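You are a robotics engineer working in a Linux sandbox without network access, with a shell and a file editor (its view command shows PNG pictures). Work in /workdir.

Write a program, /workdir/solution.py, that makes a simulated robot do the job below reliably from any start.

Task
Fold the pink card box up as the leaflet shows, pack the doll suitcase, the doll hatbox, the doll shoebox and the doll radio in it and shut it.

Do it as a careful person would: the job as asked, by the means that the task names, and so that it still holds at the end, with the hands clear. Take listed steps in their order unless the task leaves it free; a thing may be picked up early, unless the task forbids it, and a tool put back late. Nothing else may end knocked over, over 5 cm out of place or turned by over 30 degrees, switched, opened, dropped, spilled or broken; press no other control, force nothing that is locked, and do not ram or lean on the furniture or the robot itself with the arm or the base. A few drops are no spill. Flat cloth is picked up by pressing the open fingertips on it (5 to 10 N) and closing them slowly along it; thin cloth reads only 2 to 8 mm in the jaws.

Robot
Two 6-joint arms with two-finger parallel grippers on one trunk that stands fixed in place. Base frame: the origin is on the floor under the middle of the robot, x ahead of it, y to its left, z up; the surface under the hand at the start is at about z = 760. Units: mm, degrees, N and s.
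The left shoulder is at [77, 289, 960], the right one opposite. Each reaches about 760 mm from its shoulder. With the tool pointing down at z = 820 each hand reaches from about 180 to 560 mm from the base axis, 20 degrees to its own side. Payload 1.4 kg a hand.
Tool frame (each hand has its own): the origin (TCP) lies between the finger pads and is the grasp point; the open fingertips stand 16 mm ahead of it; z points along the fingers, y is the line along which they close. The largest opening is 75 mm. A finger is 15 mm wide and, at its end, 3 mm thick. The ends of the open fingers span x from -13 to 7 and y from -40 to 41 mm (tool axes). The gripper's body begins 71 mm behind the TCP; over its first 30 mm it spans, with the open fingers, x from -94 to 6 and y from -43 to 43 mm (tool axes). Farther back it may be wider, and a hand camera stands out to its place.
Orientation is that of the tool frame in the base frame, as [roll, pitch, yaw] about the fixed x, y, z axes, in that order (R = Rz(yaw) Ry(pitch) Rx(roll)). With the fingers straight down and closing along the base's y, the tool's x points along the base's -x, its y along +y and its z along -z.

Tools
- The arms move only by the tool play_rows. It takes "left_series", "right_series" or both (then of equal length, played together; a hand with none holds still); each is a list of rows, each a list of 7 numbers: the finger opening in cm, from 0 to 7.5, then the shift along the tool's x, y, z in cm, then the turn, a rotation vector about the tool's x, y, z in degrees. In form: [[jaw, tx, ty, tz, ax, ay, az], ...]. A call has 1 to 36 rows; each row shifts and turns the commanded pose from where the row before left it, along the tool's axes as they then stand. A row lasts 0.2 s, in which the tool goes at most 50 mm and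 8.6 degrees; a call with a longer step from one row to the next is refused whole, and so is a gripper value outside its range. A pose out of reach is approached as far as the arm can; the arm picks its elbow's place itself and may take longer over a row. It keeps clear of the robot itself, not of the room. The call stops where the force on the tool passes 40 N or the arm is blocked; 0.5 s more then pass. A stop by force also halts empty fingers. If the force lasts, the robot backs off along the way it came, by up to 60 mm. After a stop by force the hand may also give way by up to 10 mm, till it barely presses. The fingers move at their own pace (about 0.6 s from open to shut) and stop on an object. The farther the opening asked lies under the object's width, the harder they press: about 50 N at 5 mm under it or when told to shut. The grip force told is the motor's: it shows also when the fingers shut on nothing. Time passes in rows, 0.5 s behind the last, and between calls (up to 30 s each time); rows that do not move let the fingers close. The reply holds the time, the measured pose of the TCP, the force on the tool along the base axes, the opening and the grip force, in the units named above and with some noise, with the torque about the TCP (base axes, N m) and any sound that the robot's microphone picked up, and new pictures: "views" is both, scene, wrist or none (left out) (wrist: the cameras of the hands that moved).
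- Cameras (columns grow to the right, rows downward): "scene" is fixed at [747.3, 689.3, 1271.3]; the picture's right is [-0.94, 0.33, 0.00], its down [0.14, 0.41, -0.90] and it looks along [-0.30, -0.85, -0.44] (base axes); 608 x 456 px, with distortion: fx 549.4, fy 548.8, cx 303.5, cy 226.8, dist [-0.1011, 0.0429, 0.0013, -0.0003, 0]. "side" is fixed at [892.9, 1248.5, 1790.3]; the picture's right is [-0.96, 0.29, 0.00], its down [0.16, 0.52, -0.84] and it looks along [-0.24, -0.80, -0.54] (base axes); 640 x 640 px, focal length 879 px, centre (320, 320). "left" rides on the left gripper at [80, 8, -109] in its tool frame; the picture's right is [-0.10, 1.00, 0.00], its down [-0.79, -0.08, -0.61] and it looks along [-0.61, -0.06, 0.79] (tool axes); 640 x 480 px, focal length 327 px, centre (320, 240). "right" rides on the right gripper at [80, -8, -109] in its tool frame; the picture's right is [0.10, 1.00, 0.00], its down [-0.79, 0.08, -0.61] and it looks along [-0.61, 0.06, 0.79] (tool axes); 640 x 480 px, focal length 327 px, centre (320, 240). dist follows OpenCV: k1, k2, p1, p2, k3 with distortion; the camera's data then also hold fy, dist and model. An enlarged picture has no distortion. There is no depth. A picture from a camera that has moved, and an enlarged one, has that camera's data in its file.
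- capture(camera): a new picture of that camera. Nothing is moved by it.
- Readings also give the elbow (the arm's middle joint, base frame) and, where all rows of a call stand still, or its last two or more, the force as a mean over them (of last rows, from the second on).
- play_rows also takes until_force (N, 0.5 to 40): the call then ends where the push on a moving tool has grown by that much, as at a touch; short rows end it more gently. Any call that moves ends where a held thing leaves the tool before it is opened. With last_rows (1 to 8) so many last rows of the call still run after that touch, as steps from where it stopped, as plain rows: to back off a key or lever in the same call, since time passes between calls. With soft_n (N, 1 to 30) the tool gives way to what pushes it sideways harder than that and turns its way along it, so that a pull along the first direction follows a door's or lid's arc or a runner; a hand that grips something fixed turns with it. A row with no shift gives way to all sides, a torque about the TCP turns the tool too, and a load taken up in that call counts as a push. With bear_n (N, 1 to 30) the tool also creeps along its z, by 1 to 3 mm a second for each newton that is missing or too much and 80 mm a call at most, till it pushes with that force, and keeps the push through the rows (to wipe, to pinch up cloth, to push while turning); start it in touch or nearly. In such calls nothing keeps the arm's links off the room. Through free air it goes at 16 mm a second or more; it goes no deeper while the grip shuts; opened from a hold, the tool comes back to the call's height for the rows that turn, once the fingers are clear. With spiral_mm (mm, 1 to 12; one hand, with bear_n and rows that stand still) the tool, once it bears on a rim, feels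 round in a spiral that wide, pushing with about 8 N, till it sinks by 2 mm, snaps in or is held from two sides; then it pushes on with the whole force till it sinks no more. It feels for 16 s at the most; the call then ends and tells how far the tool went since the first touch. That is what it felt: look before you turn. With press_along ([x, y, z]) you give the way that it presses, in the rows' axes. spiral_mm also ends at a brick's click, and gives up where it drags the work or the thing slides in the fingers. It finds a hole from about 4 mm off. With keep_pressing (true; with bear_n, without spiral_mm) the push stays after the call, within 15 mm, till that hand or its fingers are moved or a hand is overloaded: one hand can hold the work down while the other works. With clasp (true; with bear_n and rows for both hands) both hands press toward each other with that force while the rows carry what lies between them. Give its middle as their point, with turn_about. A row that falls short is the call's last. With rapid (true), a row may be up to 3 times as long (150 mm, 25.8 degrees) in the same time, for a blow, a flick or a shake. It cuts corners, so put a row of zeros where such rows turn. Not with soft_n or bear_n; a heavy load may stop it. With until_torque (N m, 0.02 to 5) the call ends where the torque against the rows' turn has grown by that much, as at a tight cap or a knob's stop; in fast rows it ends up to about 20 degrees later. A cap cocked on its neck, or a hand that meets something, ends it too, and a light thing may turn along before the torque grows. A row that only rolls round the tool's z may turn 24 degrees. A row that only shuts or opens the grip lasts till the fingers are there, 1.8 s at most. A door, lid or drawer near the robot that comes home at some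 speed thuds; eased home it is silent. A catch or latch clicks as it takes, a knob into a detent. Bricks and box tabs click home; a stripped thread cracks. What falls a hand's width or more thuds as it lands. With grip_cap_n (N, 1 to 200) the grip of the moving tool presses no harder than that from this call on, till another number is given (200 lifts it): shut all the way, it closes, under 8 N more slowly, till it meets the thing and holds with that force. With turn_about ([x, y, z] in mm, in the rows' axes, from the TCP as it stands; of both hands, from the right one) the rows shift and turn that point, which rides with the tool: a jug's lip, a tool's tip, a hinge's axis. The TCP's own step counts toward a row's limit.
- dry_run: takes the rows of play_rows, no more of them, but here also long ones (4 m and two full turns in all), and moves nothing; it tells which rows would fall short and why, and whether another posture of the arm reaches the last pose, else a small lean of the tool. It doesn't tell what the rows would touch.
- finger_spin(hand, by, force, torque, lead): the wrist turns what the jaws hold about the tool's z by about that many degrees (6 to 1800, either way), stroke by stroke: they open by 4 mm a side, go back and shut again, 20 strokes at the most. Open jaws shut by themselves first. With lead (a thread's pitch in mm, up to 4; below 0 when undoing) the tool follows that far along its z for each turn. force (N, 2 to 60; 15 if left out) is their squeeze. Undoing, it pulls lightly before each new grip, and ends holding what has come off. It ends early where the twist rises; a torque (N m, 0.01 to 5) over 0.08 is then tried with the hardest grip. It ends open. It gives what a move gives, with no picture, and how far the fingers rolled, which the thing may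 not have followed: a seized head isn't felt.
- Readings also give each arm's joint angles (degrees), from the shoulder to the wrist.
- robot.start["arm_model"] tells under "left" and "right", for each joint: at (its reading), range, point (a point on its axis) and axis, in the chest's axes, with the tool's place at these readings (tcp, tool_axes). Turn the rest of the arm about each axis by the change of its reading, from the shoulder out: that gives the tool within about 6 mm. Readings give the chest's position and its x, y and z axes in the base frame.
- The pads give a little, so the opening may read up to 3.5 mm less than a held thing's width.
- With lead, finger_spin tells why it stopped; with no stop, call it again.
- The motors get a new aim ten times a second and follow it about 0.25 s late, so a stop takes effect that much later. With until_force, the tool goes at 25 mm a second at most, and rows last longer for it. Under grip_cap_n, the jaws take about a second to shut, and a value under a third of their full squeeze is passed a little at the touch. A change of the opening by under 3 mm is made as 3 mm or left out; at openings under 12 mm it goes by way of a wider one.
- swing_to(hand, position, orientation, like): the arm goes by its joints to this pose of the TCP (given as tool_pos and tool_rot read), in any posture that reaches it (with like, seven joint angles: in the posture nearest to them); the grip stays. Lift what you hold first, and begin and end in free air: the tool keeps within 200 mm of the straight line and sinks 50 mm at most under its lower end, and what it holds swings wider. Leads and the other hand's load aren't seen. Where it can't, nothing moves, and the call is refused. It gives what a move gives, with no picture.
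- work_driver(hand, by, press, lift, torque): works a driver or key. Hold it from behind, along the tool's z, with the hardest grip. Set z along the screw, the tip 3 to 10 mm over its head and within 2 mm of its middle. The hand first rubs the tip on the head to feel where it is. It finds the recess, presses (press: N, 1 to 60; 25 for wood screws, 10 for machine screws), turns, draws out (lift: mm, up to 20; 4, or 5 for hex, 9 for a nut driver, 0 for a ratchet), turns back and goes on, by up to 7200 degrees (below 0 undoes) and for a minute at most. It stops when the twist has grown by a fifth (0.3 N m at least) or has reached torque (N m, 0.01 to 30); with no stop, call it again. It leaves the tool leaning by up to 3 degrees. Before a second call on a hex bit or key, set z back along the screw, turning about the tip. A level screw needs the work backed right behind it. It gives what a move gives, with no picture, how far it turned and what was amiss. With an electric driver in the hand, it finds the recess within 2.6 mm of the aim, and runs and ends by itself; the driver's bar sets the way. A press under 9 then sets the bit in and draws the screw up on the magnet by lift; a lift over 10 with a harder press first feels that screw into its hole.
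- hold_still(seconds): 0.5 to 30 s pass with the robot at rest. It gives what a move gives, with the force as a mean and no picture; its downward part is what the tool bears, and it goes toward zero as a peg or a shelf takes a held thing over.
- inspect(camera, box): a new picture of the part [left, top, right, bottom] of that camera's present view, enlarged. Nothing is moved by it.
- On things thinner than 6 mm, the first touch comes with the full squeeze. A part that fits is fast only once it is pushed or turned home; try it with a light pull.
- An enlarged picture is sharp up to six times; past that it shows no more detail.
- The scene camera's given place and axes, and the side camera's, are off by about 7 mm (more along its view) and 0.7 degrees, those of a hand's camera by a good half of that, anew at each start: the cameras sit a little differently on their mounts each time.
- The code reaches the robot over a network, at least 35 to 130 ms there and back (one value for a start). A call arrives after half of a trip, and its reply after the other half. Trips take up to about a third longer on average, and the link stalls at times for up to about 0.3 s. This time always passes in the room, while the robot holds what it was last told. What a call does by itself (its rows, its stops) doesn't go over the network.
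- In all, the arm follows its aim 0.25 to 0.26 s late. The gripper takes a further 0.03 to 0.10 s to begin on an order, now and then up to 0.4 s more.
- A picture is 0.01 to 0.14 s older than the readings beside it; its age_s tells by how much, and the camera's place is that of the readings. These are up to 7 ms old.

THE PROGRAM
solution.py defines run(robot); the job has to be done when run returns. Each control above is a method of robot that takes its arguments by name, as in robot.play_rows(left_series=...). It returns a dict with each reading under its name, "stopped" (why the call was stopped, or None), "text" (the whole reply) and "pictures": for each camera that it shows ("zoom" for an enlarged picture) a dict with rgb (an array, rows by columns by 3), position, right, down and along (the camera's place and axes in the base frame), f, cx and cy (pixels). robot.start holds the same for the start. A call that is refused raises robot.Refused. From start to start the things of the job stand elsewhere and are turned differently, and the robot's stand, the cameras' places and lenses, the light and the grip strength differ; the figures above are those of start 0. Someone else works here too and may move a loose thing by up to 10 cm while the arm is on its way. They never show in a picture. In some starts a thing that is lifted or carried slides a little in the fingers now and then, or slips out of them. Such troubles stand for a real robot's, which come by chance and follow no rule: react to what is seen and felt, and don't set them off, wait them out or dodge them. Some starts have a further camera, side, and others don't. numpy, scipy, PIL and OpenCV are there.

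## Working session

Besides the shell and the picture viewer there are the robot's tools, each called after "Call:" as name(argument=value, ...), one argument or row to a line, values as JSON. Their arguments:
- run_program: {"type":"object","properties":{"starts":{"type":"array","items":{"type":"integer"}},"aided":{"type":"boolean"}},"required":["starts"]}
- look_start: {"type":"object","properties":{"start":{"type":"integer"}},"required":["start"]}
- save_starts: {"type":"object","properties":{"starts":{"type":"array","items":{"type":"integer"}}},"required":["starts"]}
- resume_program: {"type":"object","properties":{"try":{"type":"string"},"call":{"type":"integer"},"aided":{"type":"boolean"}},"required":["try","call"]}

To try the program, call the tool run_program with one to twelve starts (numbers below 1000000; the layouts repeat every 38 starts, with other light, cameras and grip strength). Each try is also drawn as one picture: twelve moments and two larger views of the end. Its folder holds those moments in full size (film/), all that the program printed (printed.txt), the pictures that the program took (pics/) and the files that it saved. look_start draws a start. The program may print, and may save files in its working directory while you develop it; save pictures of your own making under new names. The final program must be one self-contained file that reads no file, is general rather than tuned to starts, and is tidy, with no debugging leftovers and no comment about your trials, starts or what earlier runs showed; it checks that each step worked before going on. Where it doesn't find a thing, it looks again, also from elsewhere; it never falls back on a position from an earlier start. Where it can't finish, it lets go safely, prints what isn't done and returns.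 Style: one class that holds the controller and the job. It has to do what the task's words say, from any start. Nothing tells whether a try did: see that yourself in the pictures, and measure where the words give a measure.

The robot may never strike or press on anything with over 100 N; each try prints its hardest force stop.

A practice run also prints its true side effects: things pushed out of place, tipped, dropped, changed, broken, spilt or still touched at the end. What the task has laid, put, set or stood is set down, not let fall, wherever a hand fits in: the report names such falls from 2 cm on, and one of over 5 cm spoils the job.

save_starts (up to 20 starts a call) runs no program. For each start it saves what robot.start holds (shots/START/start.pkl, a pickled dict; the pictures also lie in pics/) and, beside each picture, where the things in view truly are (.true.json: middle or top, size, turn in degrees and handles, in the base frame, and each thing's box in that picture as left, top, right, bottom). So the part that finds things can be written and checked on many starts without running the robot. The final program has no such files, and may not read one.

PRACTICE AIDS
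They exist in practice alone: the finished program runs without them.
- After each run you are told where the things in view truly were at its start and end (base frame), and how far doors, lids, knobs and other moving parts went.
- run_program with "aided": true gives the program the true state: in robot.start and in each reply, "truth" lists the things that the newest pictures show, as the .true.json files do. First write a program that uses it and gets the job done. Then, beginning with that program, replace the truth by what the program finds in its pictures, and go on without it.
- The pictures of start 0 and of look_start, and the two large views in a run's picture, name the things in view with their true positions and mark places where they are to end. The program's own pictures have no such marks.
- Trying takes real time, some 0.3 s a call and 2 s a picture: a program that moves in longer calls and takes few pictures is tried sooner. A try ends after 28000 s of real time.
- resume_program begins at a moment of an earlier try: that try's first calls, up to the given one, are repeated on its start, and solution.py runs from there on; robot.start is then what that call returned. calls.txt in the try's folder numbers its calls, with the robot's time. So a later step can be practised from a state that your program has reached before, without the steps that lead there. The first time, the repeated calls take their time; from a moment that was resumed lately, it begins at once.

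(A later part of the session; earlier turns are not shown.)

```bash
cd /workdir/src; sed -n 1,135p b_core.py; echo .......; sed -n 505,600p b_core.py; sed -n 676,696p b_core.py; cat d_dev.py
```

```text
# The estimate: the box's x, y and yaw; its creases; for each arm the joint offsets, the camera's mount and the
# foot's place; each fixed camera's error; and the play of the joints in the newest picture.
BOX, CREASES = np.arange(3), np.arange(3, 18)
ARM = {'left': np.arange(18, 35), 'right': np.arange(35, 52)}
FIXED = {'scene': np.arange(52, 58), 'side': np.arange(58, 64)}
PLAY = np.arange(64, 70)
PARK = np.array([-10, -22, 92, 75, 90, 0.])
PLAY_SPREAD = np.array([.12, .06, .06, .1, .1, .1])


class GivenUp(Exception):
    """The job can't be finished."""


class Trouble(Exception):
    """A step can't be done."""


class OutOfReach(Trouble):
    """A step can't be done where the box stands."""


class Stopped(Trouble):
    """A move was stopped on its way."""


class Moved(Trouble):
    """A thing isn't where a step was planned for."""


class BoxJob:
    def __init__(self, robot):
        self.robot, self.reply = robot, robot.start
        self.random = np.random.default_rng(0)
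        self.x = np.zeros(70)
        spread = np.r_[15, 15, 2, [.2] * 15, ([2] * 6 + [4, 4, 9] + [.5] * 3 + [5, 5, 3, .2, .2]) * 2,
                       [7, 7, 12, .7, .7, .7] * 2, PLAY_SPREAD]
        self.P = np.diag(spread ** 2)
        self.aim = {hand: forward(hand, self.reading(hand)) for hand in SIDE}
        self.goal = {hand: self.reading(hand) for hand in SIDE}
        self.jaw = {hand: 75.0 for hand in SIDE}
        self.drag = {hand: np.array([.25, .55, .5, .38, .38, .35]) for hand in SIDE}
        self.force = {hand: np.zeros(3) for hand in SIDE}
        self.failed = {hand: [] for hand in SIDE}
        self.field, self.table, self.hold = distance_field(np.where(AFAR > 310, 300, 0)), None, None
        self.items, self.white, self.fixed, self.fallen, self.clicks = {}, {}, {}, set(), 0

    # ------------------------------------------------------------ where things are

    def reading(self, hand):
        return np.array(self.reply[hand + '_joint angles'], float)[[0, 1, 3, 4, 5, 6]]

    def opening(self, hand):
        return float(self.reply[hand + '_grip_width'])

    def angle(self, name):
        return self.x[CREASES[NUMBER[name]]]

    def angles(self, **changes):
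        angles = self.x[CREASES]
        for name, angle in changes.items():
            angles[NUMBER[name]] = angle
        return angles

    def shape(self, anchor='base', **changes):
        """The panels' frames after these changes of the creases, if one panel stays where it is."""
        (turns, shifts), (old_turns, old_shifts) = panel_frames(self.angles(**changes)), panel_frames(self.angles())
        k = NUMBER[anchor]
        back = old_turns[k] @ turns[k].T
        return back @ turns, (shifts - shifts[k]) @ back.T + old_shifts[k]

    def supposing(self, pose=None, **creases):
        """A stand-in for planning, in which the box has another pose or shape."""
        job = copy(self)
        job.x, job.P, job.items, job.hold = self.x.copy(), self.P.copy(), dict(self.items), None
        job.x[CREASES] = self.angles(**creases)
        job.shift_box(self.x[BOX] if pose is None else pose)
        return job

    def box_frame(self, x=None):
        x = self.x if x is None else x
        return about(Z, x[2]), np.array([x[0], x[1], TABLE])

    def arm_frame(self, hand, x=None):
        """Turn and shift from the frame in which an arm's joints are reckoned to the box frame."""
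        x = self.x if x is None else x
        axes, origin = self.box_frame(x)
        error = x[ARM[hand]]
        tilt = turn([*error[15:], 0])
        return axes.T @ tilt, axes.T @ (arm_foot(hand) - tilt @ arm_foot(hand) + error[12:15] - origin)

    def tool(self, hand, q=None, x=None):
        """The tool's true place and axes in the box frame, at these joint readings."""
        x = self.x if x is None else x
        axes, shift = self.arm_frame(hand, x)
        place, tool = forward(hand, (self.reading(hand) if q is None else q) + x[ARM[hand][:6]])
        return place @ axes.T + shift, axes @ tool

    def point(self, hand, tip):
        """Where a point of the tool is, in the box frame."""
        place, axes = self.tool(hand)
        return place + axes @ tip

    def joints(self, hand, place, tool):
        """The joint readings that put the tool at poses of the box frame, and the room left in reach."""
        axes, shift = self.arm_frame(hand)
        q, room = inverse(hand, (place - shift) @ axes, axes.T @ tool)
        q = q - self.x[ARM[hand][:6]]
        return q, np.minimum(room, joint_room(q))

    def mount(self, hand, x):
        axes, place = MOUNT[hand]
        return axes @ turn(x[ARM[hand][9:12]]), place + axes @ x[ARM[hand][6:9]]

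    def camera(self, picture, x):
        """A picture's camera in the box frame."""
        name = picture['name']
        if name in SIDE:
            place, tool = self.tool(name, picture['joints'][name] + x[PLAY], x)
            axes, offset = self.mount(name, x)
            return tool @ axes, place + tool @ offset
        (axes, place), (box, origin) = picture['told'], self.box_frame(x)
        return box.T @ axes @ turn(x[FIXED[name][3:]]), box.T @ (place + axes @ x[FIXED[name][:3]] - origin)

    def arm_balls(self, hand, q, opening):
        """Centres (box frame) and radii of the balls that outline an arm."""
        axes, shift = self.arm_frame(hand)
        place, tool, points, directions = chain(hand, q + self.x[ARM[hand][:6]])
        balls, (links, radii) = hand_balls(round(opening)), link_balls(points, directions, SIDE[hand])
        centres = np.concatenate([place[..., None, :] + balls[:, :3] @ np.swapaxes(tool, -1, -2), links], -2)
        return centres @ axes.T + shift, np.r_[balls[:, 3], radii]

    # ------------------------------------------------------------ seeing
.......
        return None

    # ------------------------------------------------------------ moving

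    def rows(self, hand, goals, jaws, extra=None):
        """Rows that lead the joints through these readings, with an allowance for their friction."""
        rows, last, (old_place, old_axes) = [], self.goal[hand], self.aim[hand]
        for i, (goal, jaw) in enumerate(zip(goals, jaws)):
            order = goal + self.drag[hand] * np.clip((goal - last) / .06, -1, 1) + (0 if extra is None else extra[i])
            place, axes = forward(hand, np.clip(order, *(LIMITS + [1, -1]).T))
            swing = turn_of(old_axes.T @ axes)
            count = int(max(np.linalg.norm(place - old_place) / 48, np.linalg.norm(swing) / 8.4)) + 1
            for j in range(count):
                shift = (old_axes @ turn(swing * j / count)).T @ (place - old_place) / count
                rows.append([float(v) for v in (np.clip(jaw, 0, 75) / 10, *shift / 10, *swing / count)])
            last, old_place, old_axes = goal, place, axes
        return rows

    def play(self, hand, goals, jaw=None, extra=None):
        """Moves a hand as far as its rows are in reach."""
        goals = np.reshape(goals, (-1, 6))
        jaws = np.broadcast_to(self.jaw[hand] if jaw is None else jaw, len(goals))
        rows = self.rows(hand, goals, jaws, extra)
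        for part in (rows[i:i + 36] for i in range(0, len(rows), 36)):
            short = re.search(r'fall short: rows? (\d+).*', self.robot.dry_run(**{hand + '_series': part})['text'])
            part = part[:int(short[1]) - 1] if short else part
            if part and not self.send(hand, part):
                raise Stopped(f"the {hand} arm was stopped: {self.reply['stopped']}")
            if short:
                self.stay(hand)
                raise Stopped(f'the {hand} arm would {short[0]}')
        self.goal[hand] = goals[-1]

    def send(self, hand, rows, **options):
        """Plays rows and tells whether they ran to their end. After a stop, both hands rest where they have got to."""
        self.reply = self.robot.play_rows(**{hand + '_series': rows}, **options)
        self.clicks += self.reply['text'].count('click')
        for row in np.array(rows):
            place, axes = self.aim[hand]
            self.aim[hand], self.jaw[hand] = (place + 10 * axes @ row[1:4], axes @ turn(row[4:])), 10 * row[0]
        for hand in SIDE if self.reply['stopped'] else ():
            self.stay(hand)
            self.aim[hand] = forward(hand, self.reading(hand))
        return not self.reply['stopped']

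    def stay(self, hand):
        """Takes the pose that a hand has got to as its goal, with no push, and gives its place."""
        self.goal[hand], self.force[hand] = self.reading(hand), 0 * Z
        return self.tool(hand)[0]

    def clamp(self, hand, jaw, force=200):
        """Moves the fingers alone, and gives the opening that they come to."""
        for _ in range(3):
            if self.send(hand, [[float(jaw) / 10, 0, 0, 0, 0, 0, 0]] * 2, grip_cap_n=force):
                break
        return self.opening(hand)

    def travel(self, hand, way, jaw):
        """Takes a hand through free air, by way of these joint readings."""
        stops = [self.reading(hand), *way]
        goals = []
        for a, b in zip(stops[:-1], stops[1:]):
            places, axes = forward(hand, np.linspace(a, b, 9))
            length = np.linalg.norm(np.diff(places, axis=0), axis=1).max() * 8
            swing = np.linalg.norm(turn_of(np.swapaxes(axes[:-1], 1, 2) @ axes[1:]), axis=1).max() * 8
            count = int(max(length / 34, swing / 6)) + 2
            share = np.linspace(0, 1, count + 1)[1:, None]
            goals += list(a + (b - a) * (share - .1 * sin(360 * share)))
        self.play(hand, goals, jaw)

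    def push(self, hand, q, force, tip=(0, 0, 15)):
        """What to add to joint readings so that a point of the tool pushes with a force (box frame)."""
        place, axes = forward(hand, q)
        lever = jacobian(hand, q, (place + axes @ np.array(tip, float))[..., None, :])
        return np.degrees(apply(lever, np.asarray(force, float) @ self.arm_frame(hand)[0]) / STIFFNESS)

    def follow(self, hand, places, axes=None, jaws=None, forces=0., tip=(0, 0, 15), step=4):
        """Leads the tool through poses of the box frame, while a point of it pushes with these forces."""
        places = np.reshape(places, (-1, 3))
        last = (*self.tool(hand, self.goal[hand]), self.jaw[hand], self.force[hand])
        keys = zip(places, np.broadcast_to(last[1] if axes is None else axes, (len(places), 3, 3)),
                   np.broadcast_to(last[2] if jaws is None else jaws, len(places)), np.broadcast_to(forces, places.shape))
        path = []
        for key in keys:
            swing = turn_of(key[1] @ last[1].T)
            length = max(np.linalg.norm(key[0] - last[0]), 1.5 * np.linalg.norm(swing), abs(key[2] - last[2]) / 2)
            for u in np.linspace(0, 1, int(max(length / step, np.linalg.norm(key[3] - last[3]) / 4)) + 2)[1:]:
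                path.append([turn(u * swing) @ last[1] if i == 1 else last[i] + u * (key[i] - last[i]) for i in range(4)])
            last = key
        places, axes, jaws, forces = map(np.array, zip(*path))
        goals = self.joints(hand, places, axes)[0]
        extra = self.push(hand, goals, forces, tip)
        self.play(hand, goals, jaws, extra * GIVE / np.maximum(shift_by(hand, goals, extra), GIVE)[:, None])
        self.force[hand] = forces[-1]

    def leans(self, most=60, count=6000):
            self.calibrate(hand)
            self.bring({hand: (PARK, 75)})

    def card_shown(self, picture):
        marks = self.edge_marks(picture, self.x, 10, self.arm_mask(picture, self.x))
        return len(marks['sought']) if marks else 0

    def close_up(self, name):
        """An enlarged picture of the box from a fixed camera."""
        picture = self.fixed[name]
        axes, eye = self.camera(picture, self.x)
        pixels, size = project(picture, (card_points(self.shape()) - eye) @ axes), np.array(picture['rgb'].shape[1::-1])
        half = np.minimum(max((np.ptp(pixels, axis=0) / 2 + 35) / [4, 3]) * np.array([4, 3]), size / 2)
        middle = np.clip((pixels.min(0) + pixels.max(0)) / 2, half, size - half)
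        return self.shoot(name, [*middle - half, *middle + half])

    def look(self, **expected):
        """Brings the estimate up to date, after a step that should have left some creases at these angles."""
        self.x[CREASES] = self.angles(**expected)
        pictures = [self.close_up(name) for name in self.fixed] + [self.shoot(hand) for hand in SIDE]
        self.update(pictures, list(expected))


import pickle, time, os, inspect, traceback
np.set_printoptions(precision=1, suppress=True, linewidth=220)
TRUE = {'front': 'front wall', 'top': 'wall top', 'inner': 'inner wall', 'back': 'back wall', 'lid': 'lid', 'flap': 'lid flap',
        'sideR': 'right side', 'sideL': 'left side', 'earR': 'right front ear', 'earL': 'left front ear',
        'rearR': 'right back ear', 'rearL': 'left back ear', 'wingR': 'right lid wing', 'wingL': 'left lid wing'}
T0 = time.time()


def slim(p):
    return {k: (cv2.imencode('.png', v)[1] if k == 'rgb' else v) for k, v in p.items() if k != 'image'}


class Spy:
    def __init__(self, robot, job):
        self.robot, self.job, self.start = robot, job, robot.start

    def __getattr__(self, name):
        def call(**k):
            r = getattr(self.robot, name)(**k); j = self.job
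            j.calls += 1
            if name != 'dry_run': j.take_truth(r)
            if name == 'play_rows':
                ex = [l for l in r['text'].split('\n') if l and not l.startswith(('t:', 'left_', 'right_', 'chest', 'stops so far')) and 'joints allow' not in l]
                if ex: j.say('   !!', j.calls, [e[:130] for e in ex], loud=False)
            return r
        return call


class Dev(BoxJob):
    cheat, record, quiet = True, True, True

    def __init__(self, robot):
        self.tr, self.calls, self.looks, self.shown = {}, 0, 0, {}
        super().__init__(Spy(robot, self))
        self.take_truth(robot.start)

    def say(self, *a, loud=False):
        with open('log.txt', 'a') as f: print(*a, file=f)
        if loud or not self.quiet: print(*a)

    def trace(self, *a):
        self.say('     ', *a)

    def take_truth(self, reply):
        self.fresh = {t['name'].replace('pink card box', '').strip(): t for t in reply.get('truth', [])}
        self.tr.update(self.fresh)

    def ta(self):
        out = []
        for n, m in TRUE.items():
            if m in self.tr and abs(self.tr[m]['now'] - self.shown.get(n, 0)) > .9:
                self.shown[n] = self.tr[m]['now']; out.append(f"{n}={self.shown[n]:.0f}")
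        if '' in self.tr and abs(self.tb() - self.shown.get('box', 0)).max() > 1.5:
            self.shown['box'] = self.tb(); out.append(f'box {self.tb()}')
        return ' '.join(out)

    def tb(self):
        t = self.tr['']; return np.array([*t['centre'][:2], t['yaw']])

    def true_angles(self):
        return np.array([self.tr[TRUE[n]]['now'] if TRUE.get(n) in self.tr else self.angle(n) for n in NAMES])

    def status(self, hand, tag='', tip=(0, 0, 15)):
        p, R = self.tool(hand); g, G = self.tool(hand, self.goal[hand])
        F = self.box_frame()[0].T @ np.array(self.reply[hand + '_contact_force'])
        self.say(f'{self.calls:3d} {tag} tip', p + R @ tip, 'err', p + R @ tip - g - G @ tip, 'F', F, 'w', self.opening(hand), self.ta(), f"t={self.reply['t']:.0f}/{time.time() - T0:.0f}")

    def follow(self, hand, places, axes=None, jaws=None, forces=0., tip=(0, 0, 15), step=4):
        who = inspect.stack()[1].function
        try: super().follow(hand, places, axes, jaws, forces, tip, step)
        finally: self.status(hand, hand[0] + ' ' + who, tip)

    def choose(self, moves, busy=None):
        t = time.time(); r = super().choose(moves, busy); h, m, q, hold = r
        if inspect.stack()[1].function != 'can':
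            self.say('   chose', h, 'q', q[1], f'lean {acos(-m.axes[1][2, 2]):.0f}', 'at', m.places[1], 'hold', hold and (hold.places[1], round(acos(-hold.axes[1][2, 2]))), f'{time.time() - t:.0f}s')
        return r

    def update(self, pictures, names):
        self.looks += 1
        if self.record:
            pickle.dump(dict(x=self.x, P=self.P, names=names, pics=[slim(p) for p in pictures], true=self.true_angles(), tb=self.tb() if '' in self.tr else None, white=self.white,
                             who=[f.function for f in inspect.stack()[2:4]], calls=self.calls), open(f'look{self.looks:03d}.pkl', 'wb'))
        if not self.cheat:
            return super().update(pictures, names)
        if not hasattr(self, 'tb0'): self.tb0 = self.x[BOX] - self.tb()
        off = (self.x[BOX] - self.tb() - self.tb0 + 180) % 360 - 180
        if abs(off).max() > 4: self.x[BOX] -= off
        self.x[CREASES] = self.true_angles(); self.forget(CREASES, .5); self.doubt(BOX, [1, 1, .4])
        for p in pictures: self.study(p)
        self.say(f'   look {self.looks} box off', (self.x[BOX] - self.tb() - self.tb0 + 180) % 360 - 180, self.ta())
        self.x[CREASES] = self.true_angles()

    def fit_item(self, name, views, pose, reach=45):
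        ok = super().fit_item(name, views, pose, reach); t = self.tr.get('doll ' + name)
        if t and name in self.items and self.table is not None:
            self.say('   item', name, ok, self.items[name], 'off', self.items[name][:2] - t['centre'][:2], round((self.items[name][2] - t['yaw'] + 90) % 180 - 90), 'z', t['centre'][2], 'tilt', t.get('tilt'))
            if self.record and len(views) == 1: pickle.dump(dict(x=self.x, P=self.P, pics=[slim(views[0].picture)], white=self.white, name=name, pose=pose, t=t, items=self.items), open(f'spot{self.calls:03d}.pkl', 'wb'))
        return ok

    def settle(self, poses, pictures):
        if self.record: pickle.dump(dict(x=self.x, P=self.P, poses=poses, pics=[slim(p) for p in pictures], white=self.white, tb=self.tb() if '' in self.tr else None), open('survey.pkl', 'wb'))
        super().settle(poses, pictures)
        if '' in self.tr: self.say('   settled off', (self.x[BOX] - self.tb() + 180) % 360 - 180)

    def slide(self, poses):
        self.say('   slide from', self.x[BOX], 'to', poses[-1], 'in', len(poses)); super().slide(poses)

    def advance(self, groups):
        self.save(f'at{self.calls:03d}.pkl')
        self.say(f'ADVANCE call {self.calls}', [s.name for s in groups[0]])
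        try: super().advance(groups)
        except Trouble as e: self.say('TROUBLE', e); raise

    def save(self, name):
        if not self.record: return
        keep = {k: getattr(self, k) for k in ('x', 'P', 'aim', 'goal', 'jaw', 'items', 'calls', 'tr', 'force', 'hold', 'tb0', 'white', 'clicks', 'looks', 'fallen') if hasattr(self, k)}
        pickle.dump(keep, open(name, 'wb'))
        if not os.path.exists('room.pkl'):
            pickle.dump(dict(field=np.float16(self.field), table=self.table, fixed={n: slim(p) | dict(rgb=p['rgb']) for n, p in self.fixed.items()}), open('room.pkl', 'wb'))

    def load(self, folder, call):
        self.__dict__.update(pickle.load(open(f'{folder}/at{call:03d}.pkl', 'rb'))); self.__dict__.update(pickle.load(open(f'{folder}/room.pkl', 'rb')))
        self.field = np.float32(self.field); self.take_truth(self.reply); self.look_around = lambda: None

    def go(self):
        try: self.work()
        except Exception: print(traceback.format_exc()[-900:])
        print(f"t={self.reply['t']:.0f} real {time.time() - T0:.0f} cpu {time.process_time():.0f}")
```

```bash
cd /workdir/dev; cat lg.py; python lg.py 072; python lg.py 072 25 850 960 | cut -c1-210
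```

```text
"""lg.py RUN START [from-call [to-call]] : show a log; lg.py RUN : summary"""
import sys,glob,re
run=sys.argv[1]
if len(sys.argv)>2:
    lo=int(sys.argv[3]) if len(sys.argv)>3 else 0; hi=int(sys.argv[4]) if len(sys.argv)>4 else 9999; call=0
    for l in open(glob.glob(f'/workdir/runs/{run}*_start{sys.argv[2]}/log.txt')[0]):
        m=re.match(r' *(?:ADVANCE call |!! )?(\d+) ',l)
        if m: call=int(m[1])
        if lo<=call<=hi:
            l=re.sub(r'(-?\d+\.\d*)',lambda m:str(round(float(m[1]))),l.rstrip()); l=re.sub(r' +',' ',l).replace('[ ','[').replace(' ]',']').replace('array','')
            if not l.startswith('ADVANCE'): print(re.sub(r' t=\d+/\d+','',l)[:170])
else:
    for f in sorted(sum((glob.glob(f'/workdir/runs/{r}*_start*/log.txt') for r in run.split(',')),[])):
        o=[]; ang={}; cur=None
        def close():
            if cur: o.append(f"{cur[0]}@{cur[1]}" + (f"={ang.get(cur[0],0)}" if cur[0] in ang else ''))
        for l in open(f):
            for n,v in re.findall(r'(\w+)=(-?\d+)',l): ang[n]=v
            if l.startswith('ADVANCE'): close(); cur=None; call=l.split()[2]
            elif 'STEP' in l: cur=(l.split()[1],call)
            elif 'slide from' in l: cur=('>'+l.split()[-1],call)
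            elif l.startswith('TROUBLE'): close(); cur=None; o.append('!('+l[8:48].strip()+')')
            elif 'passed its limit' in l: o.append('!STOP')
        close(); print(f.split('/')[-2],' '.join(o),'t',ang.get('t'))
072_start0 sideL@66=12 sideR@122=0 sideL@148=13 sideR@184=0 sideL@212=17 sideR@246=0 sideL@270=48 sideR@306=2 t 504
072_start25 sideL@64=88 sideR@114=84 rearL@170=-2 rearR@196=94 earL@222=94 earR@244=93 rearL@268=94 front@294=7 inner@324=98 >17@369 wingL@415=97 wingR@467=10 !(the left arm would fall short: row 6 (ro) wingR@500=6 !(the left arm would fall short: row 6 (ro) flap@531=52 wingR@591=96 >18@637 >2@681 back@701=31 suitcase@725 hatbox@760 shoebox@789 radio@822 lid@855=5 shoebox@939 !(the shoebox has moved) suitcase@955 t 1201
072_start3 sideR@60=86 sideL@112=86 rearL@168=-3 rearR@194=5 earL@210=96 earR@238=93 rearL@266=79 rearR@292=95 front@308=7 inner@336=-0 earL@389=74 earL@409=95 >4@425 inner@449=98 >17@498 wingL@542=96 wingR@592=3 flap@626 wingR@652=96 >1@700 flap@722=0 flap@752=0 !(the left arm was stopped: stopped in row) flap@772=0 !(the left arm would fall short: row 6 (ro) flap@801=1 !(the left arm would fall short: row 6 (ro) >1@830 flap@850=0 !(the left arm was stopped: stopped in row) >3@878 !(the box has moved) >13@893 flap@915=61 back@977=28 suitcase@1005 hatbox@1040 shoebox@1073 radio@1110 !(the box has no place where the arms reac) radio@1119 !(the box has no place where the arms reac) radio@1123 !(the box has no place where the arms reac) radio@1127 !(the box has no place where the arms reac) radio@1131 !(the box has no place where the arms reac) t 1342
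072_start33 sideL@62=86 sideR@112=84 rearL@168=93 rearR@192=92 earL@214=94 earR@240=94 front@262=8 inner@290=99 wingL@337=95 wingR@383 flap@409=10 !(the right arm was stopped: stopped in ro) flap@448=50 wingR@482 >6@506 wingR@528=0 wingR@550=0 t 707
072_start34 sideL@64=21 !(the left arm would fall short: row 1 (ro) sideL@100=87 sideR@134=84 rearL@190=96 rearR@216=94 earL@240=95 earR@266=94 front@290=7 inner@322=52 !(the left arm was stopped: stopped in row) inner@365=26 !(the left arm was stopped: stopped in row) inner@398=108 tabs@464 !(the left arm was stopped: stopped in row) tabs@474 !(the left arm was stopped: stopped in row) tabs@480 tabs@511 tabs@542 tabs@573 t 766
072_start9 sideL@64=84 >4@114 sideR@134=85 rearL@190=95 !STOP rearR@216=172 !(the right arm was stopped: stopped in ro) earL@245=94 earR@265=170 !(the left arm would fall short: row 3, 4,) front@298 !(the box has moved) front@324=7 inner@354=108 tabs@409 tabs@446 tabs@479 tabs@512 t 688
851 l set_down tip [-21 47 10] err [1 1 1] F [1 1 2] w 30
854 l set_down tip [-21 46 74] err [1 0 -3] F [0 1 0] w 42
 item radio True [408 -24 580 4] off [6 0] 1 z 771 tilt 0
 STEP lid
 STEP lid
 chose right q [0 40 90 34 67 59] lean 28 at [1 255 86] hold (([-28, -78, 64]), 54) 0s
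 look 50 box off [0 -2 1]
865 l pin tip [-17 -117 3] err [11 -49 -47] F [-1 0 0] w 0
867 r shut_lid tip [-3 246 70] err [3 -1 -3] F [-2 2 -2] w 0
871 r shut_lid tip [2 20 75] err [8 5 -9] F [0 2 2] w 0 back=91 lid=6 box [329 38 -143]
873 l shut_lid tip [-27 -118 76] err [1 -1 0] F [0 1 -1] w 0 back=88 flap=61 box [329 43 -143]
 chose left q [35 -6 146 8 91 88] lean 31 at [-6 -101 102] hold None 0s
 look 51 box off [0 -2 1] box [327 45 -143]
883 l shut_lid tip [-2 -92 88] err [1 0 0] F [0 2 0] w 0
885 l shut_lid tip [-5 -68 96] err [-2 12 8] F [1 -1 0] w 0
887 r shut_lid tip [7 13 71] err [13 -2 -12] F [2 1 1] w 0 flap=65 box [285 88 -137]
889 l lead tip [-6 -68 96] err [-3 12 8] F [0 1 0] w 0
 miss [3 -12 -8]
891 l lead tip [-4 -75 92] err [-3 13 10] F [0 2 -1] w 0
 miss [1 -5 -4]
893 l lead tip [-1 -80 88] err [-2 12 9] F [1 1 2] w 0
 miss [-2 0 0]
895 l shut_lid tip [-2 -75 75] err [-1 12 6] F [-1 -1 1] w 0
897 r shut_lid tip [7 13 72] err [12 -2 -11] F [0 0 1] w 0
899 l lead tip [-2 -75 76] err [-1 12 7] F [-1 1 0] w 0
 miss [-1 0 2]
901 l shut_lid tip [-5 -61 72] err [-3 18 12] F [-1 -1 0] w 0
903 r shut_lid tip [7 9 72] err [12 -6 -10] F [-1 1 2] w 0 box [282 91 -136]
905 l lead tip [-4 -60 73] err [-3 19 13] F [-1 2 -1] w 0
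 miss [1 -7 -6]
907 l lead tip [-3 -67 69] err [-3 18 13] F [-1 1 0] w 0
 miss [1 0 -1]
909 l shut_lid tip [-6 -46 65] err [-6 29 21] F [0 -3 2] w 0
911 r shut_lid tip [7 6 70] err [13 -7 -11] F [1 3 4] w 0 back=89 lid=5
913 l lead tip [-5 -46 66] err [-6 29 21] F [-2 1 -1] w 0
 miss [3 -11 -8]
915 l lead tip [-4 -55 58] err [-6 28 20] F [1 2 1] w 0
 miss [1 -2 -1]
917 l shut_lid tip [-3 -51 61] err [-6 33 26] F [0 1 0] w 0
919 r lead tip [10 6 60] err [16 -4 -13] F [-1 3 4] w 0 back=91
 miss [0 7 12]
921 r lead tip [14 9 60] err [20 -7 -21] F [-2 1 0] w 0
 miss [0 6 10]
923 r lead tip [24 12 62] err [29 -9 -27] F [1 0 0] w 0 back=89
 miss [0 4 8]
925 r lead tip [24 12 61] err [29 -10 -25] F [-1 0 1] w 0 lid=6
 miss [0 0 0]
927 l shut_lid tip [-3 -85 89] err [0 1 0] F [-1 2 -1] w 0
929 r lead tip [13 11 57] err [19 -3 -6] F [5 2 12] w 0 back=88 flap=79 box [283 94 -136]
 miss [0 0 -6]
931 r lead tip [13 10 57] err [19 -3 -1] F [6 2 14] w 0
 miss [0 0 -6]
933 r lead tip [12 9 57] err [18 -5 3] F [7 3 16] w 0 back=89 lid=5 flap=80
 miss [0 0 -5]
935 r shut_lid tip [-4 7 102] err [0 0 -1] F [-1 0 0] w 0 back=67 flap=59 box [286 98 -135]
 look 52 box off [0 0 0]
 STEP suitcase
 STEP hatbox
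 STEP shoebox
 chose right q [58 34 117 -10 102 7] lean 43 at [-7 39 26] hold None 0s
 !! 941 ['heard: thud, thud']
 item shoebox False [348 -61 841 4] off [69 -91] -82 z 9 tilt 0
 item shoebox True [265 34 846 4] off [-14 4] -77 z 9 tilt 0
TROUBLE the shoebox has moved
948 r withdraw tip [85 173 73] err [0 1 0] F [0 1 -1] w 60 box [204 282 -92]
951 r withdraw tip [92 188 150] err [1 -1 -2] F [-1 0 -1] w 75
 look 53 box off [0 0 0]
 STEP suitcase
 chose left q [62 30 116 9 70 -33] lean 29 at [0 24 24] hold None 0s
 item suitcase False [381 47 682 4] off [208 -272] -28 z 9 tilt 180
 item suitcase False [381 47 682 4] off [208 -272] -28 z 9 tilt 180
 item suitcase False [381 47 682 4] off [208 -272] -28 z 9 tilt 180
 item suitcase False [381 47 682 4] off [208 -272] -28 z 9 tilt 180
 item suitcase False [381 47 682 4] off [208 -272] -28 z 9 tilt 180
```

```bash
cd /workdir/dev; python lg.py 072 25 170 221; echo ----; python lg.py 072 3 168 210; echo ----; python lg.py 072 9 216 300
```

```text
 STEP rearL
 chose right q [23 61 58 39 84 28] lean 24 at [-143 81 32] hold (([-28, -96, 19]), 24) 0s
172 l unpin tip [-26 -9 32] err [-2 0 -3] F [0 -3 -1] w 0
 look 7 box off [0 -1 0]
184 l pin tip [-35 -101 -1] err [-1 -4 -3] F [1 -1 16] w 0
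186 r fold_ear tip [-147 84 18] err [2 0 0] F [0 0 0] w 0
190 r fold_ear tip [-100 34 36] err [0 1 1] F [2 -1 0] w 0 sideL=93 rearL=-2 box [388 -123 -129]
192 r fold_ear tip [-95 34 68] err [1 0 -4] F [-1 0 -1] w 12
 look 8 box off [1 -1 0]
 STEP rearR
 chose right q [4 35 108 50 99 20] lean 15 at [167 63 32] hold (([-20, -25, 19]), 8) 0s
198 l unpin tip [-37 -94 32] err [0 0 -3] F [0 -1 -1] w 0
 look 9 box off [0 -1 0]
210 l pin tip [-18 -32 0] err [-2 -2 -2] F [0 -4 14] w 0
212 r fold_ear tip [172 62 17] err [1 0 0] F [-1 -1 1] w 0
216 r fold_ear tip [95 36 32] err [-4 2 -3] F [-2 3 -1] w 7 sideR=89 rearR=172
218 r fold_ear tip [96 34 70] err [0 0 0] F [0 0 -1] w 12 sideR=84 rearR=94
 look 10 box off [1 -1 0]
----
 STEP rearL
 chose right q [20 62 55 31 78 4] lean 29 at [-141 81 32] hold (([51, -90, 17]), 47) 0s
170 r unpin tip [53 -43 32] err [1 -2 -3] F [1 0 -1] w 0
 look 7 box off [0 -1 0]
184 l pin tip [56 -89 0] err [-2 -6 -2] F [2 0 16] w 0
186 r fold_ear tip [-147 84 19] err [0 -2 1] F [0 1 1] w 0
188 r fold_ear tip [-99 31 29] err [0 -2 -6] F [1 -1 0] w 0 sideL=92 rearL=-3 box [505 -207 -97]
190 r fold_ear tip [-97 31 65] err [-1 -2 -6] F [0 1 0] w 12
 look 8 box off [-1 3 2]
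 STEP rearR
 chose right q [-6 53 70 37 98 34] lean 19 at [140 86 33] hold (([51, -90, 17]), 47) 0s
 look 9 box off [-1 -1 1]
202 r fold_ear tip [143 89 19] err [1 -1 1] F [0 1 1] w 0
204 r fold_ear tip [100 30 30] err [0 -3 -6] F [0 3 -1] w 0 back=-1 sideR=91 rearR=5 box [500 -200 -92]
206 r fold_ear tip [97 30 67] err [1 -3 -4] F [0 2 -1] w 12
 look 10 box off [-1 -1 0]
 STEP earL
 chose left q [50 41 101 8 122 73] lean 44 at [-153 -89 29] hold (([63, 36, 20]), 16) 1s
----
 STEP rearR
 chose right q [1 23 132 27 67 32] lean 23 at [155 86 32] hold (([-3 , -41, 19]), 19) 1s
218 l unpin tip [-13 -80 33] err [-1 -2 -2] F [-1 0 -2] w 0
 look 11 box off [-2 -1 0]
228 l pin tip [3 -46 0] err [0 -4 -2] F [0 -2 17] w 0
230 r fold_ear tip [151 78 17] err [0 -3 -1] F [0 0 1] w 0
 !! 232 ['stopped in row 35 (left hand): the force on the tool passed its limit at 40 N (the readings are from after the stop); the commande']
232 r fold_ear tip [96 35 33] err [0 0 0] F [2 0 0] w 8 sideR=91 rearR=172
TROUBLE the right arm was stopped: stopped in row 35 (left hand): the force on the tool passed its limit at 40 N (the readings are from after the stop); the commanded pos
234 r withdraw tip [96 35 34] err [0 0 0] F [1 1 0] w 8
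237 r withdraw tip [97 35 118] err [2 -1 0] F [-1 0 -1] w 26 sideR=83 rearR=101
239 l withdraw tip [1 -40 4] err [0 0 0] F [0 -1 1] w 0
241 l withdraw tip [-4 -48 84] err [-1 -2 -3] F [0 0 -1] w 0
 look 12 box off [-2 -1 0]
 STEP earL
 chose left q [25 28 114 19 74 -48] lean 27 at [-146 -93 42] hold (([6, 84, 19]), 7) 1s
 look 13 box off [-2 -1 0]
255 r pin tip [3 85 2] err [0 -1 0] F [-2 1 18] w 0
257 l fold_ear tip [-148 -87 29] err [-3 -1 1] F [1 0 2] w 0
259 l fold_ear tip [-97 -35 37] err [2 -3 1] F [0 -1 1] w 8 sideL=89 earL=172
261 l fold_ear tip [-94 -35 68] err [-5 -3 -3] F [1 0 0] w 12 earL=94
 look 14 box off [-2 0 0]
 STEP earR
 chose left q [58 40 94 40 68 13] lean 23 at [144 -83 42] hold (([-13, 98, 19]), 16) 1s
267 r unpin tip [5 85 32] err [2 -1 -3] F [0 0 0] w 0
 look 15 box off [-2 -1 0]
279 r pin tip [-8 97 2] err [2 -1 0] F [1 -1 16] w 0
281 l fold_ear tip [148 -84 22] err [-2 -2 -6] F [0 1 1] w 0
283 l fold_ear tip [94 -37 35] err [-6 -5 0] F [-1 1 1] w 8 back=1 sideR=88 earR=172
285 l fold_ear tip [87 -38 28] err [0 0 0] F [0 2 0] w 12 back=-0 sideR=91 earR=170
TROUBLE the left arm would fall short: row 3, 4, 5, 6, 7, 8, 9 (row 3: the arm would meet the other arm; short by 7 mm and 0 degrees; no clear posture reaches the last po
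287 l withdraw tip [87 -38 28] err [-1 0 0] F [1 4 3] w 12
290 l withdraw tip [84 -41 28] err [0 0 0] F [-1 -1 -1] w 30 sideR=89 earR=154
292 r withdraw tip [-9 90 9] err [0 -3 6] F [4 0 -1] w 0
294 r withdraw tip [-11 94 88] err [0 -3 -4] F [0 -1 -1] w 0 earR=152
 look 16 box off [-2 0 0]
 STEP front
 chose right q [34 20 124 36 76 -98] lean 14 at [97 33 36] hold (([-4, -88, 19]), 45) 1s
 look 17 box off [-2 0 0] sideR=87 earR=96 box [407 -26 -146]
TROUBLE the box has moved
```

```bash
cd /workdir/src; sed -n 70,245p a_geom.py; sed -n 416,505p b_core.py
```

```text
# ---------------------------------------------------------------- the arms

SIDE = {'left': 1, 'right': -1}
OTHER = {'left': 'right', 'right': 'left'}
LIMITS = np.array([[-148, 173], [-88, 118], [2, 175], [-88, 88], [2, 178], [-118, 118.]])
FLANGE = np.array([[0, 0, 1], [0, 1, 0], [-1, 0, 0.]])
DOWN = np.diag([-1., 1, -1])
UPPER, FORE, WRIST, HAND = 264.0, 252.24, 74.0, np.array([44, 0, 166.3])
FORE_BEND, TIP = 13.76, np.array([.75, 0, 15.5])
STIFFNESS = np.array([80, 80, 80, 10, 10, 10.])  # N m for a radian
GIVE = 195  # how far the tool may be sent beyond what it touches before the arm counts as blocked
MOUNT = {hand: (np.array([[-.0976 * s, .9952, 0], [-.787, -.0772 * s, -.6122], [-.6093, -.0597 * s, .7907]]).T,
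                np.array([80, 7.8 * s, -109.4])) for hand, s in SIDE.items()}


def arm_foot(hand):
    return np.array([60, 300. * SIDE[hand], 960])


def chain(hand, q):
    """The tool's place and axes, and a point on and the direction of each joint's axis."""
    q, s = np.asarray(q, float), SIDE[hand]
    plane = about(Z, -s * q[..., 0])
    out, across = plane[..., 0], plane[..., 1]
    slope = q[..., 1] + q[..., 2] - 90
    pitch = slope + q[..., 3]
    points = [arm_foot(hand) + 0 * out]
    for length, dip in ((20, 0 * slope), (UPPER, q[..., 1] - 90), (FORE, slope - FORE_BEND), (WRIST, pitch)):
        points.append(points[-1] + length * (cos(dip)[..., None] * out - sin(dip)[..., None] * Z))
    wrist = plane @ about(Y, pitch)
    axes = wrist @ about(Z, s * (q[..., 4] - 90)) @ about(X, -s * q[..., 5]) @ FLANGE
    directions = [-s * plane[..., 2], across, across, across, s * wrist[..., 2], -s * axes[..., 2]]
    return points[-1] + axes @ HAND, axes, np.stack(points + points[-1:], -2), np.stack(directions, -2)


def forward(hand, q):
    return chain(hand, q)[:2]


def inverse(hand, place, axes):
    """Joint angles for tool poses, and how far they stay inside the arm's reach and limits."""
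    s = SIDE[hand]
    wrist = place - axes @ HAND - arm_foot(hand)
    far = np.hypot(wrist[..., 0], wrist[..., 1])
    east, north = wrist[..., :1] / far[..., None], wrist[..., 1:2] / far[..., None]
    out, across, up = east * axes[..., 0, :] + north * axes[..., 1, :], east * axes[..., 1, :] - north * axes[..., 0, :], axes[..., 2, :]
    level = np.hypot(out[..., 2], up[..., 2]) + 1e-9
    ahead, down = out[..., 2] / level, -up[..., 2] / level
    r, z = far - 20 - WRIST * ahead, wrist[..., 2] + WRIST * down
    span = np.hypot(r, z)
    elbow = 180 + FORE_BEND - acos((UPPER ** 2 + FORE ** 2 - span ** 2) / (2 * UPPER * FORE))
    shoulder = 90 - atan2(z, r) - acos((UPPER ** 2 + span ** 2 - FORE ** 2) / (2 * UPPER * span))
    roll = atan2(across[..., 0] / level, -down * out[..., 0] - ahead * up[..., 0])
    q = np.stack([-s * atan2(wrist[..., 1], wrist[..., 0]), shoulder, elbow, atan2(down, ahead) - shoulder - elbow + 90,
                  90 + s * atan2(across[..., 2], level), -s * roll], -1)
    return q, np.minimum(joint_room(q), UPPER + FORE - span)


def jacobian(hand, q, point):
    """Metres that a point of the tool goes for a radian of each joint."""
    _, _, points, directions = chain(hand, q)
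    return np.cross(directions, point - points) / 1000


def shift_by(hand, q, change):
    """How far a change of the joints takes the tool."""
    return np.linalg.norm(forward(hand, q + change)[0] - forward(hand, q)[0], axis=-1)


def joint_room(q):
    return np.minimum(q - LIMITS[:, 0], LIMITS[:, 1] - q).min(-1)


def finger_points(side, opening):
    """Corners of slices through one finger, in the tool frame."""
    slices = ((15.5, -5, 2.2), (8, -13, 3.6), (0, -22, 5), (-13, -39, 7), (-26, -58, 12), (-45, -95, 20), (-65, -95, 23))
    return np.array([[[x, side * (opening / 2 + y), z] for x, y in ((6.5, 0), (6.5, thick), (back, thick), (back, 0))]
                     for z, back, thick in slices])


def finger_tip(side, opening):
    return TIP + np.multiply.outer(side * opening / 2, Y)


@lru_cache(64)
def hand_balls(opening):
    """Balls [x, y, z, radius] that outline the hand, in the tool frame."""
    balls = []
    for side in (1, -1):
        slices = finger_points(side, opening)
        for upper, lower in zip(slices[:-1], slices[1:]):
            for u in (0, .5):
                a, b, c, d = upper + u * (lower - upper)
                count = int((a[0] - d[0]) / 9) + 2
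                balls += [[*p, 0] for p in np.r_[np.linspace(a, d, count), np.linspace(b, c, count)]]
    balls += [[x, y, -80, 15] for x in np.linspace(-82, -8, 5) for y in np.linspace(-30, 30, 4)]
    balls += [[-44, 0, z, 33] for z in (-110, -135, -166)]
    balls += [[x, 0, -124, 14] for x in (0, 20, 40, 60)] + [[90, 0, -117, 27]]
    return np.array(balls)


def link_balls(points, directions, side):
    """Balls that outline the wrist with its motor, the forearm and the upper arm."""
    shares = [(3, 0, 42), (3, .5, 38), (3, 1, 38)] + [(k, u, 44) for k in (1, 2) for u in (.4, .6, .8)] + \
             [(2, 0, 52), (2, .2, 50)]
    centres = [points[..., k, :] * (1 - u) + points[..., k + 1, :] * u for k, u, _ in shares]
    centres += [points[..., 4, :] + side * out * directions[..., 4, :] for out in (45, 70)]
    return np.stack(centres, -2), np.array([radius for _, _, radius in shares] + [38, 38.])


def foremost(axes, direction, depth=99.):
    """The point of a finger's pad that lies farthest in a direction, among those near its lowest point."""
    x, z = [6.5, 6.5, -5, -13, -22, -39], [-20, 15.5, 15.5, 8, 0, -13]
    share = np.linspace(0, 5, 61)
    outline = np.c_[np.interp(share, range(6), x), 0 * share, np.interp(share, range(6), z)]
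    placed = outline @ np.swapaxes(axes, -1, -2)
    near = placed[..., 2] <= placed[..., 2].min(-1, keepdims=True) + depth
    return outline[np.where(near, placed @ direction, -np.inf).argmax(-1)]


# The largest parts of a hand, for rough checks: [x, y, z, radius].
BULK = np.array([[-44, 0, -90, 55], [90, 0, -117, 37], [-44, 0, -170, 50], [-40, 0, -35, 20]])
# How far each ball of an arm may be off when the fingertips are where they should be.
LOOSE = np.r_[np.clip(.06 * (15.5 - hand_balls(0)[:, 2]), 0, 8), [8] * 13]


# ---------------------------------------------------------------- the box

def box_panels():
    """name: parent, a point on the crease, its direction, the outline (anticlockwise), its cut edges."""
    def mirror(outline):
        return [(-x, y) for x, y in outline][::-1]

    def both(half):
        return half + mirror(half)

    panels = {
        'base': (None, (0, 0), (1, 0), both([(96.5, -71.5), (96.5, 71.5)]), []),
        'front': ('base', (0, -71.5), (-1, 0), both([(98, -119.5), (98, -71.5)]), [0, 2]),
        'top': ('front', (0, -119.5), (-1, 0), both([(93.5, -126.4), (93.5, -119.5)]), []),
        'inner': ('top', (0, -126.4), (-1, 0), both([(90.4, -172.9), (93.5, -126.4)]), [0, 2]),
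        'back': ('base', (0, 71.5), (1, 0), both([(96.3, 71.5), (96.3, 119.5)]), [0, 2]),
        'lid': ('back', (0, 119.5), (1, 0), both([(92, 119.5), (92, 253.2)]), []),
        'flap': ('lid', (0, 253.2), (1, 0), both([(87, 253.2), (75.3, 293.5)]), [0, 1, 2])}
    for tag, s in (('R', 1), ('L', -1)):
        for name, parent, point, axis, outline, cuts in (
                ('side', 'base', (96.5, 0), (0, -1), [(96.5, -68.3), (144.6, -68.3), (144.6, 68.3), (96.5, 68.3)], [1]),
                ('ear', 'side' + tag, (0, -68.3), (-1, 0),
                 [(99.6, -68.3), (99.6, -128.3), (132.8, -128.3), (142.9, -108), (142.9, -68.3)], [0, 1, 2, 3]),
                ('rear', 'side' + tag, (0, 68.3), (1, 0),
                 [(99.6, 68.3), (142.9, 68.3), (142.9, 104), (132.8, 124), (99.6, 124)], [1, 2, 3, 4]),
                ('wing', 'lid', (92, 0), (0, -1),
                 [(92, 125), (99, 126), (107, 131), (115.5, 141), (124, 153), (132, 170), (132, 231.4), (92, 247)],
                 [1, 2, 3, 4, 5, 6])):
            if s < 0:
                outline, cuts = mirror(outline), [(len(outline) - 2 - i) % len(outline) for i in cuts]
            panels[name + tag] = (parent, (s * point[0], point[1]), (axis[0], s * axis[1]), outline, cuts)
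    return {name: (parent, np.array([*point, 1.5]), np.array([*axis, 0.]), np.array(outline, float), cuts)
            for name, (parent, point, axis, outline, cuts) in panels.items()}


PANELS = box_panels()
NAMES = list(PANELS)
NUMBER = {name: k for k, name in enumerate(NAMES)}
TORQUE = 190.0  # N mm that it takes to fold a long crease
MIDDLE, RIM = ((-60, -55), (60, 55)), ((-30, -68), (30, -67))


def carriers(name):
    """The panels whose creases move this one."""
    return [name] + carriers(PANELS[name][0]) if PANELS[name][0] else []


CARRIED = np.array([[other in carriers(name) for other in NAMES] for name in NAMES])
    def card_gaps(self, centres, radii, frames, skip):
        """The least distance of balls from the table and from each panel."""
        gaps = {'table': (centres[..., 2] - radii).min(-1)}
        columns, radii = np.moveaxis(centres, -1, 0).astype(np.float32, 'C'), np.float32(radii)
        for k, name in enumerate(NAMES):
            if name not in skip:
                corners = PANELS[name][3] @ frames[0][k][:, :2].T + frames[1][k]
                middle, half = np.float32([(corners.max(0) + corners.min(0)) / 2, np.ptp(corners, axis=0) / 2 + 3])
                beyond = reduce(np.maximum, [abs(columns[i] - middle[i]) - half[i] for i in range(3)]) - radii
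                near = beyond < 20
                beyond[near] = panel_gap(frames, name, centres[near]) - np.broadcast_to(radii, near.shape)[near]
                gaps[name] = beyond.min(-1)
        return gaps

    def item_gap(self, name, points):
        """About how far points of the base frame are from an item."""
        pose, size = self.items[name], np.array(ITEMS[name][0])
        x, y, z = np.moveaxis(abs((points - [*pose[:2], TABLE + pose[3] + size[2] / 2]) @ about(Z, pose[2])), -1, 0)
        beside = np.hypot(x, y) - size[0] / 2 if name == 'hatbox' else np.maximum(x - size[0] / 2, y - size[1] / 2)
        return np.maximum(beside, z - size[2] / 2)

    def room_gaps(self, points):
        """Distance of points of the base frame from the things around and the items that are still to be packed."""
        loose = [self.item_gap(name, points).clip(0) for name in self.items if not self.packed(name)]
        return reduce(np.minimum, loose, self.field[cells(points)])

    def gaps(self, hand, q, opening, frames=None, skip=(), other=None):
        """The arm's least distance from the table, the card, the things around and the other arm."""
        centres, radii = self.arm_balls(hand, q, opening)
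        fingers, radii = radii == 0, radii + LOOSE
        gaps = self.card_gaps(centres, radii, frames or panel_frames(self.angles()), skip)
        axes, origin = self.box_frame()
        world = centres @ axes.T + origin
        around = self.field[cells(world)] - radii
        gaps['room'] = around[..., ~fingers if 'low things' in skip else slice(None)].min(-1)
        low = world[..., 2] - radii < TABLE + 60
        for name in self.items.keys() - set(skip):
            gaps[name] = np.full(low.shape, 35.)
            gaps[name][low] = self.item_gap(name, world[low]) - np.broadcast_to(radii, low.shape)[low]
            gaps[name] = gaps[name].min(-1)
        if 'arm' not in skip:
            other = (self.reading(OTHER[hand]), self.jaw[OTHER[hand]]) if other is None else other
            gaps['arm'] = self.apart(hand, q, opening, *other)
        return gaps

    def apart(self, hand, q, opening, other_q, other_opening):
        """The least distance between the arms."""
        (mine, radii), (theirs, _) = self.arm_balls(hand, q, opening), self.arm_balls(OTHER[hand], other_q, other_opening)
        big = (radii > 0) | (np.arange(len(radii)) % 9 == 0)
        mine, theirs, radii = np.float32(mine[..., big, :]), np.float32(theirs[..., big, :]), np.float32(radii + LOOSE)[big]
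        squares = (mine ** 2).sum(-1)[..., None] + (theirs ** 2).sum(-1)[..., None, :] - 2 * mine @ np.swapaxes(theirs, -1, -2)
        return (np.sqrt(np.maximum(squares, 0)) - radii[:, None] - radii).min((-1, -2))

    def beam_gap(self, hand, q):
        """The arm's least distance from the robot's beam."""
        centres, radii = self.arm_balls(hand, q, 0)
        centres = in_room(self.x[None, BOX], centres)[0]
        return (np.linalg.norm(centres - np.clip(centres, *BEAM), axis=-1) - radii).min(-1)

    def clearance(self, hand, q, opening, **options):
        return np.min(list(self.gaps(hand, q, opening, **options).values()), 0)

    def way_between(self, hand, start, end, opening, margin, other, tries):
        """Joint readings of a free way from start to end, through as few stops as can be found."""
        def free(a, b):
            q = np.linspace(a, b, int(abs(b - a).max() / 2.5) + 2)
            ease = np.minimum(abs(q - start).max(1) / 2 + ends[0], abs(q - end).max(1) / 2 + ends[1])
            return (self.clearance(hand, q, opening, other=other) >= np.minimum(margin, ease)).all()

        ends = self.clearance(hand, np.array([start, end]), opening, other=other) - 1
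        if self.apart(hand, end, opening, *other) < 3:
            return None
        if free(start, end):
            return [end]
        trees = [[[start]], [[end]]]
        for count in range(tries):
            tree, facing = trees[count % 2], trees[1 - count % 2]
            branch = tree[self.random.integers(len(tree))]
            stop = branch[-1] + self.random.random() * .5 * (facing[0][0] - branch[-1]) + \
                self.random.random() * (self.random.normal(size=6) * [10, 8, 12, 20, 20, 30] - [0, 15, 0, 0, 0, 0])
            stop = np.clip(stop, LIMITS[:, 0] + 6, LIMITS[:, 1] - 6)
            if inverse(hand, *forward(hand, stop))[1] < 3 or abs(inverse(hand, *forward(hand, stop))[0] - stop).max() > .1 \
                    or not free(branch[-1], stop):
                continue
            tree.append(branch + [stop])
            for rest in sorted(facing, key=lambda b: len(b) * 30 + abs(b[-1] - stop).max())[:3]:
                if free(stop, rest[-1]):
                    way = tree[-1] + rest[::-1]
                    return (way[::-1] if count % 2 else way)[1:]
        return None
```

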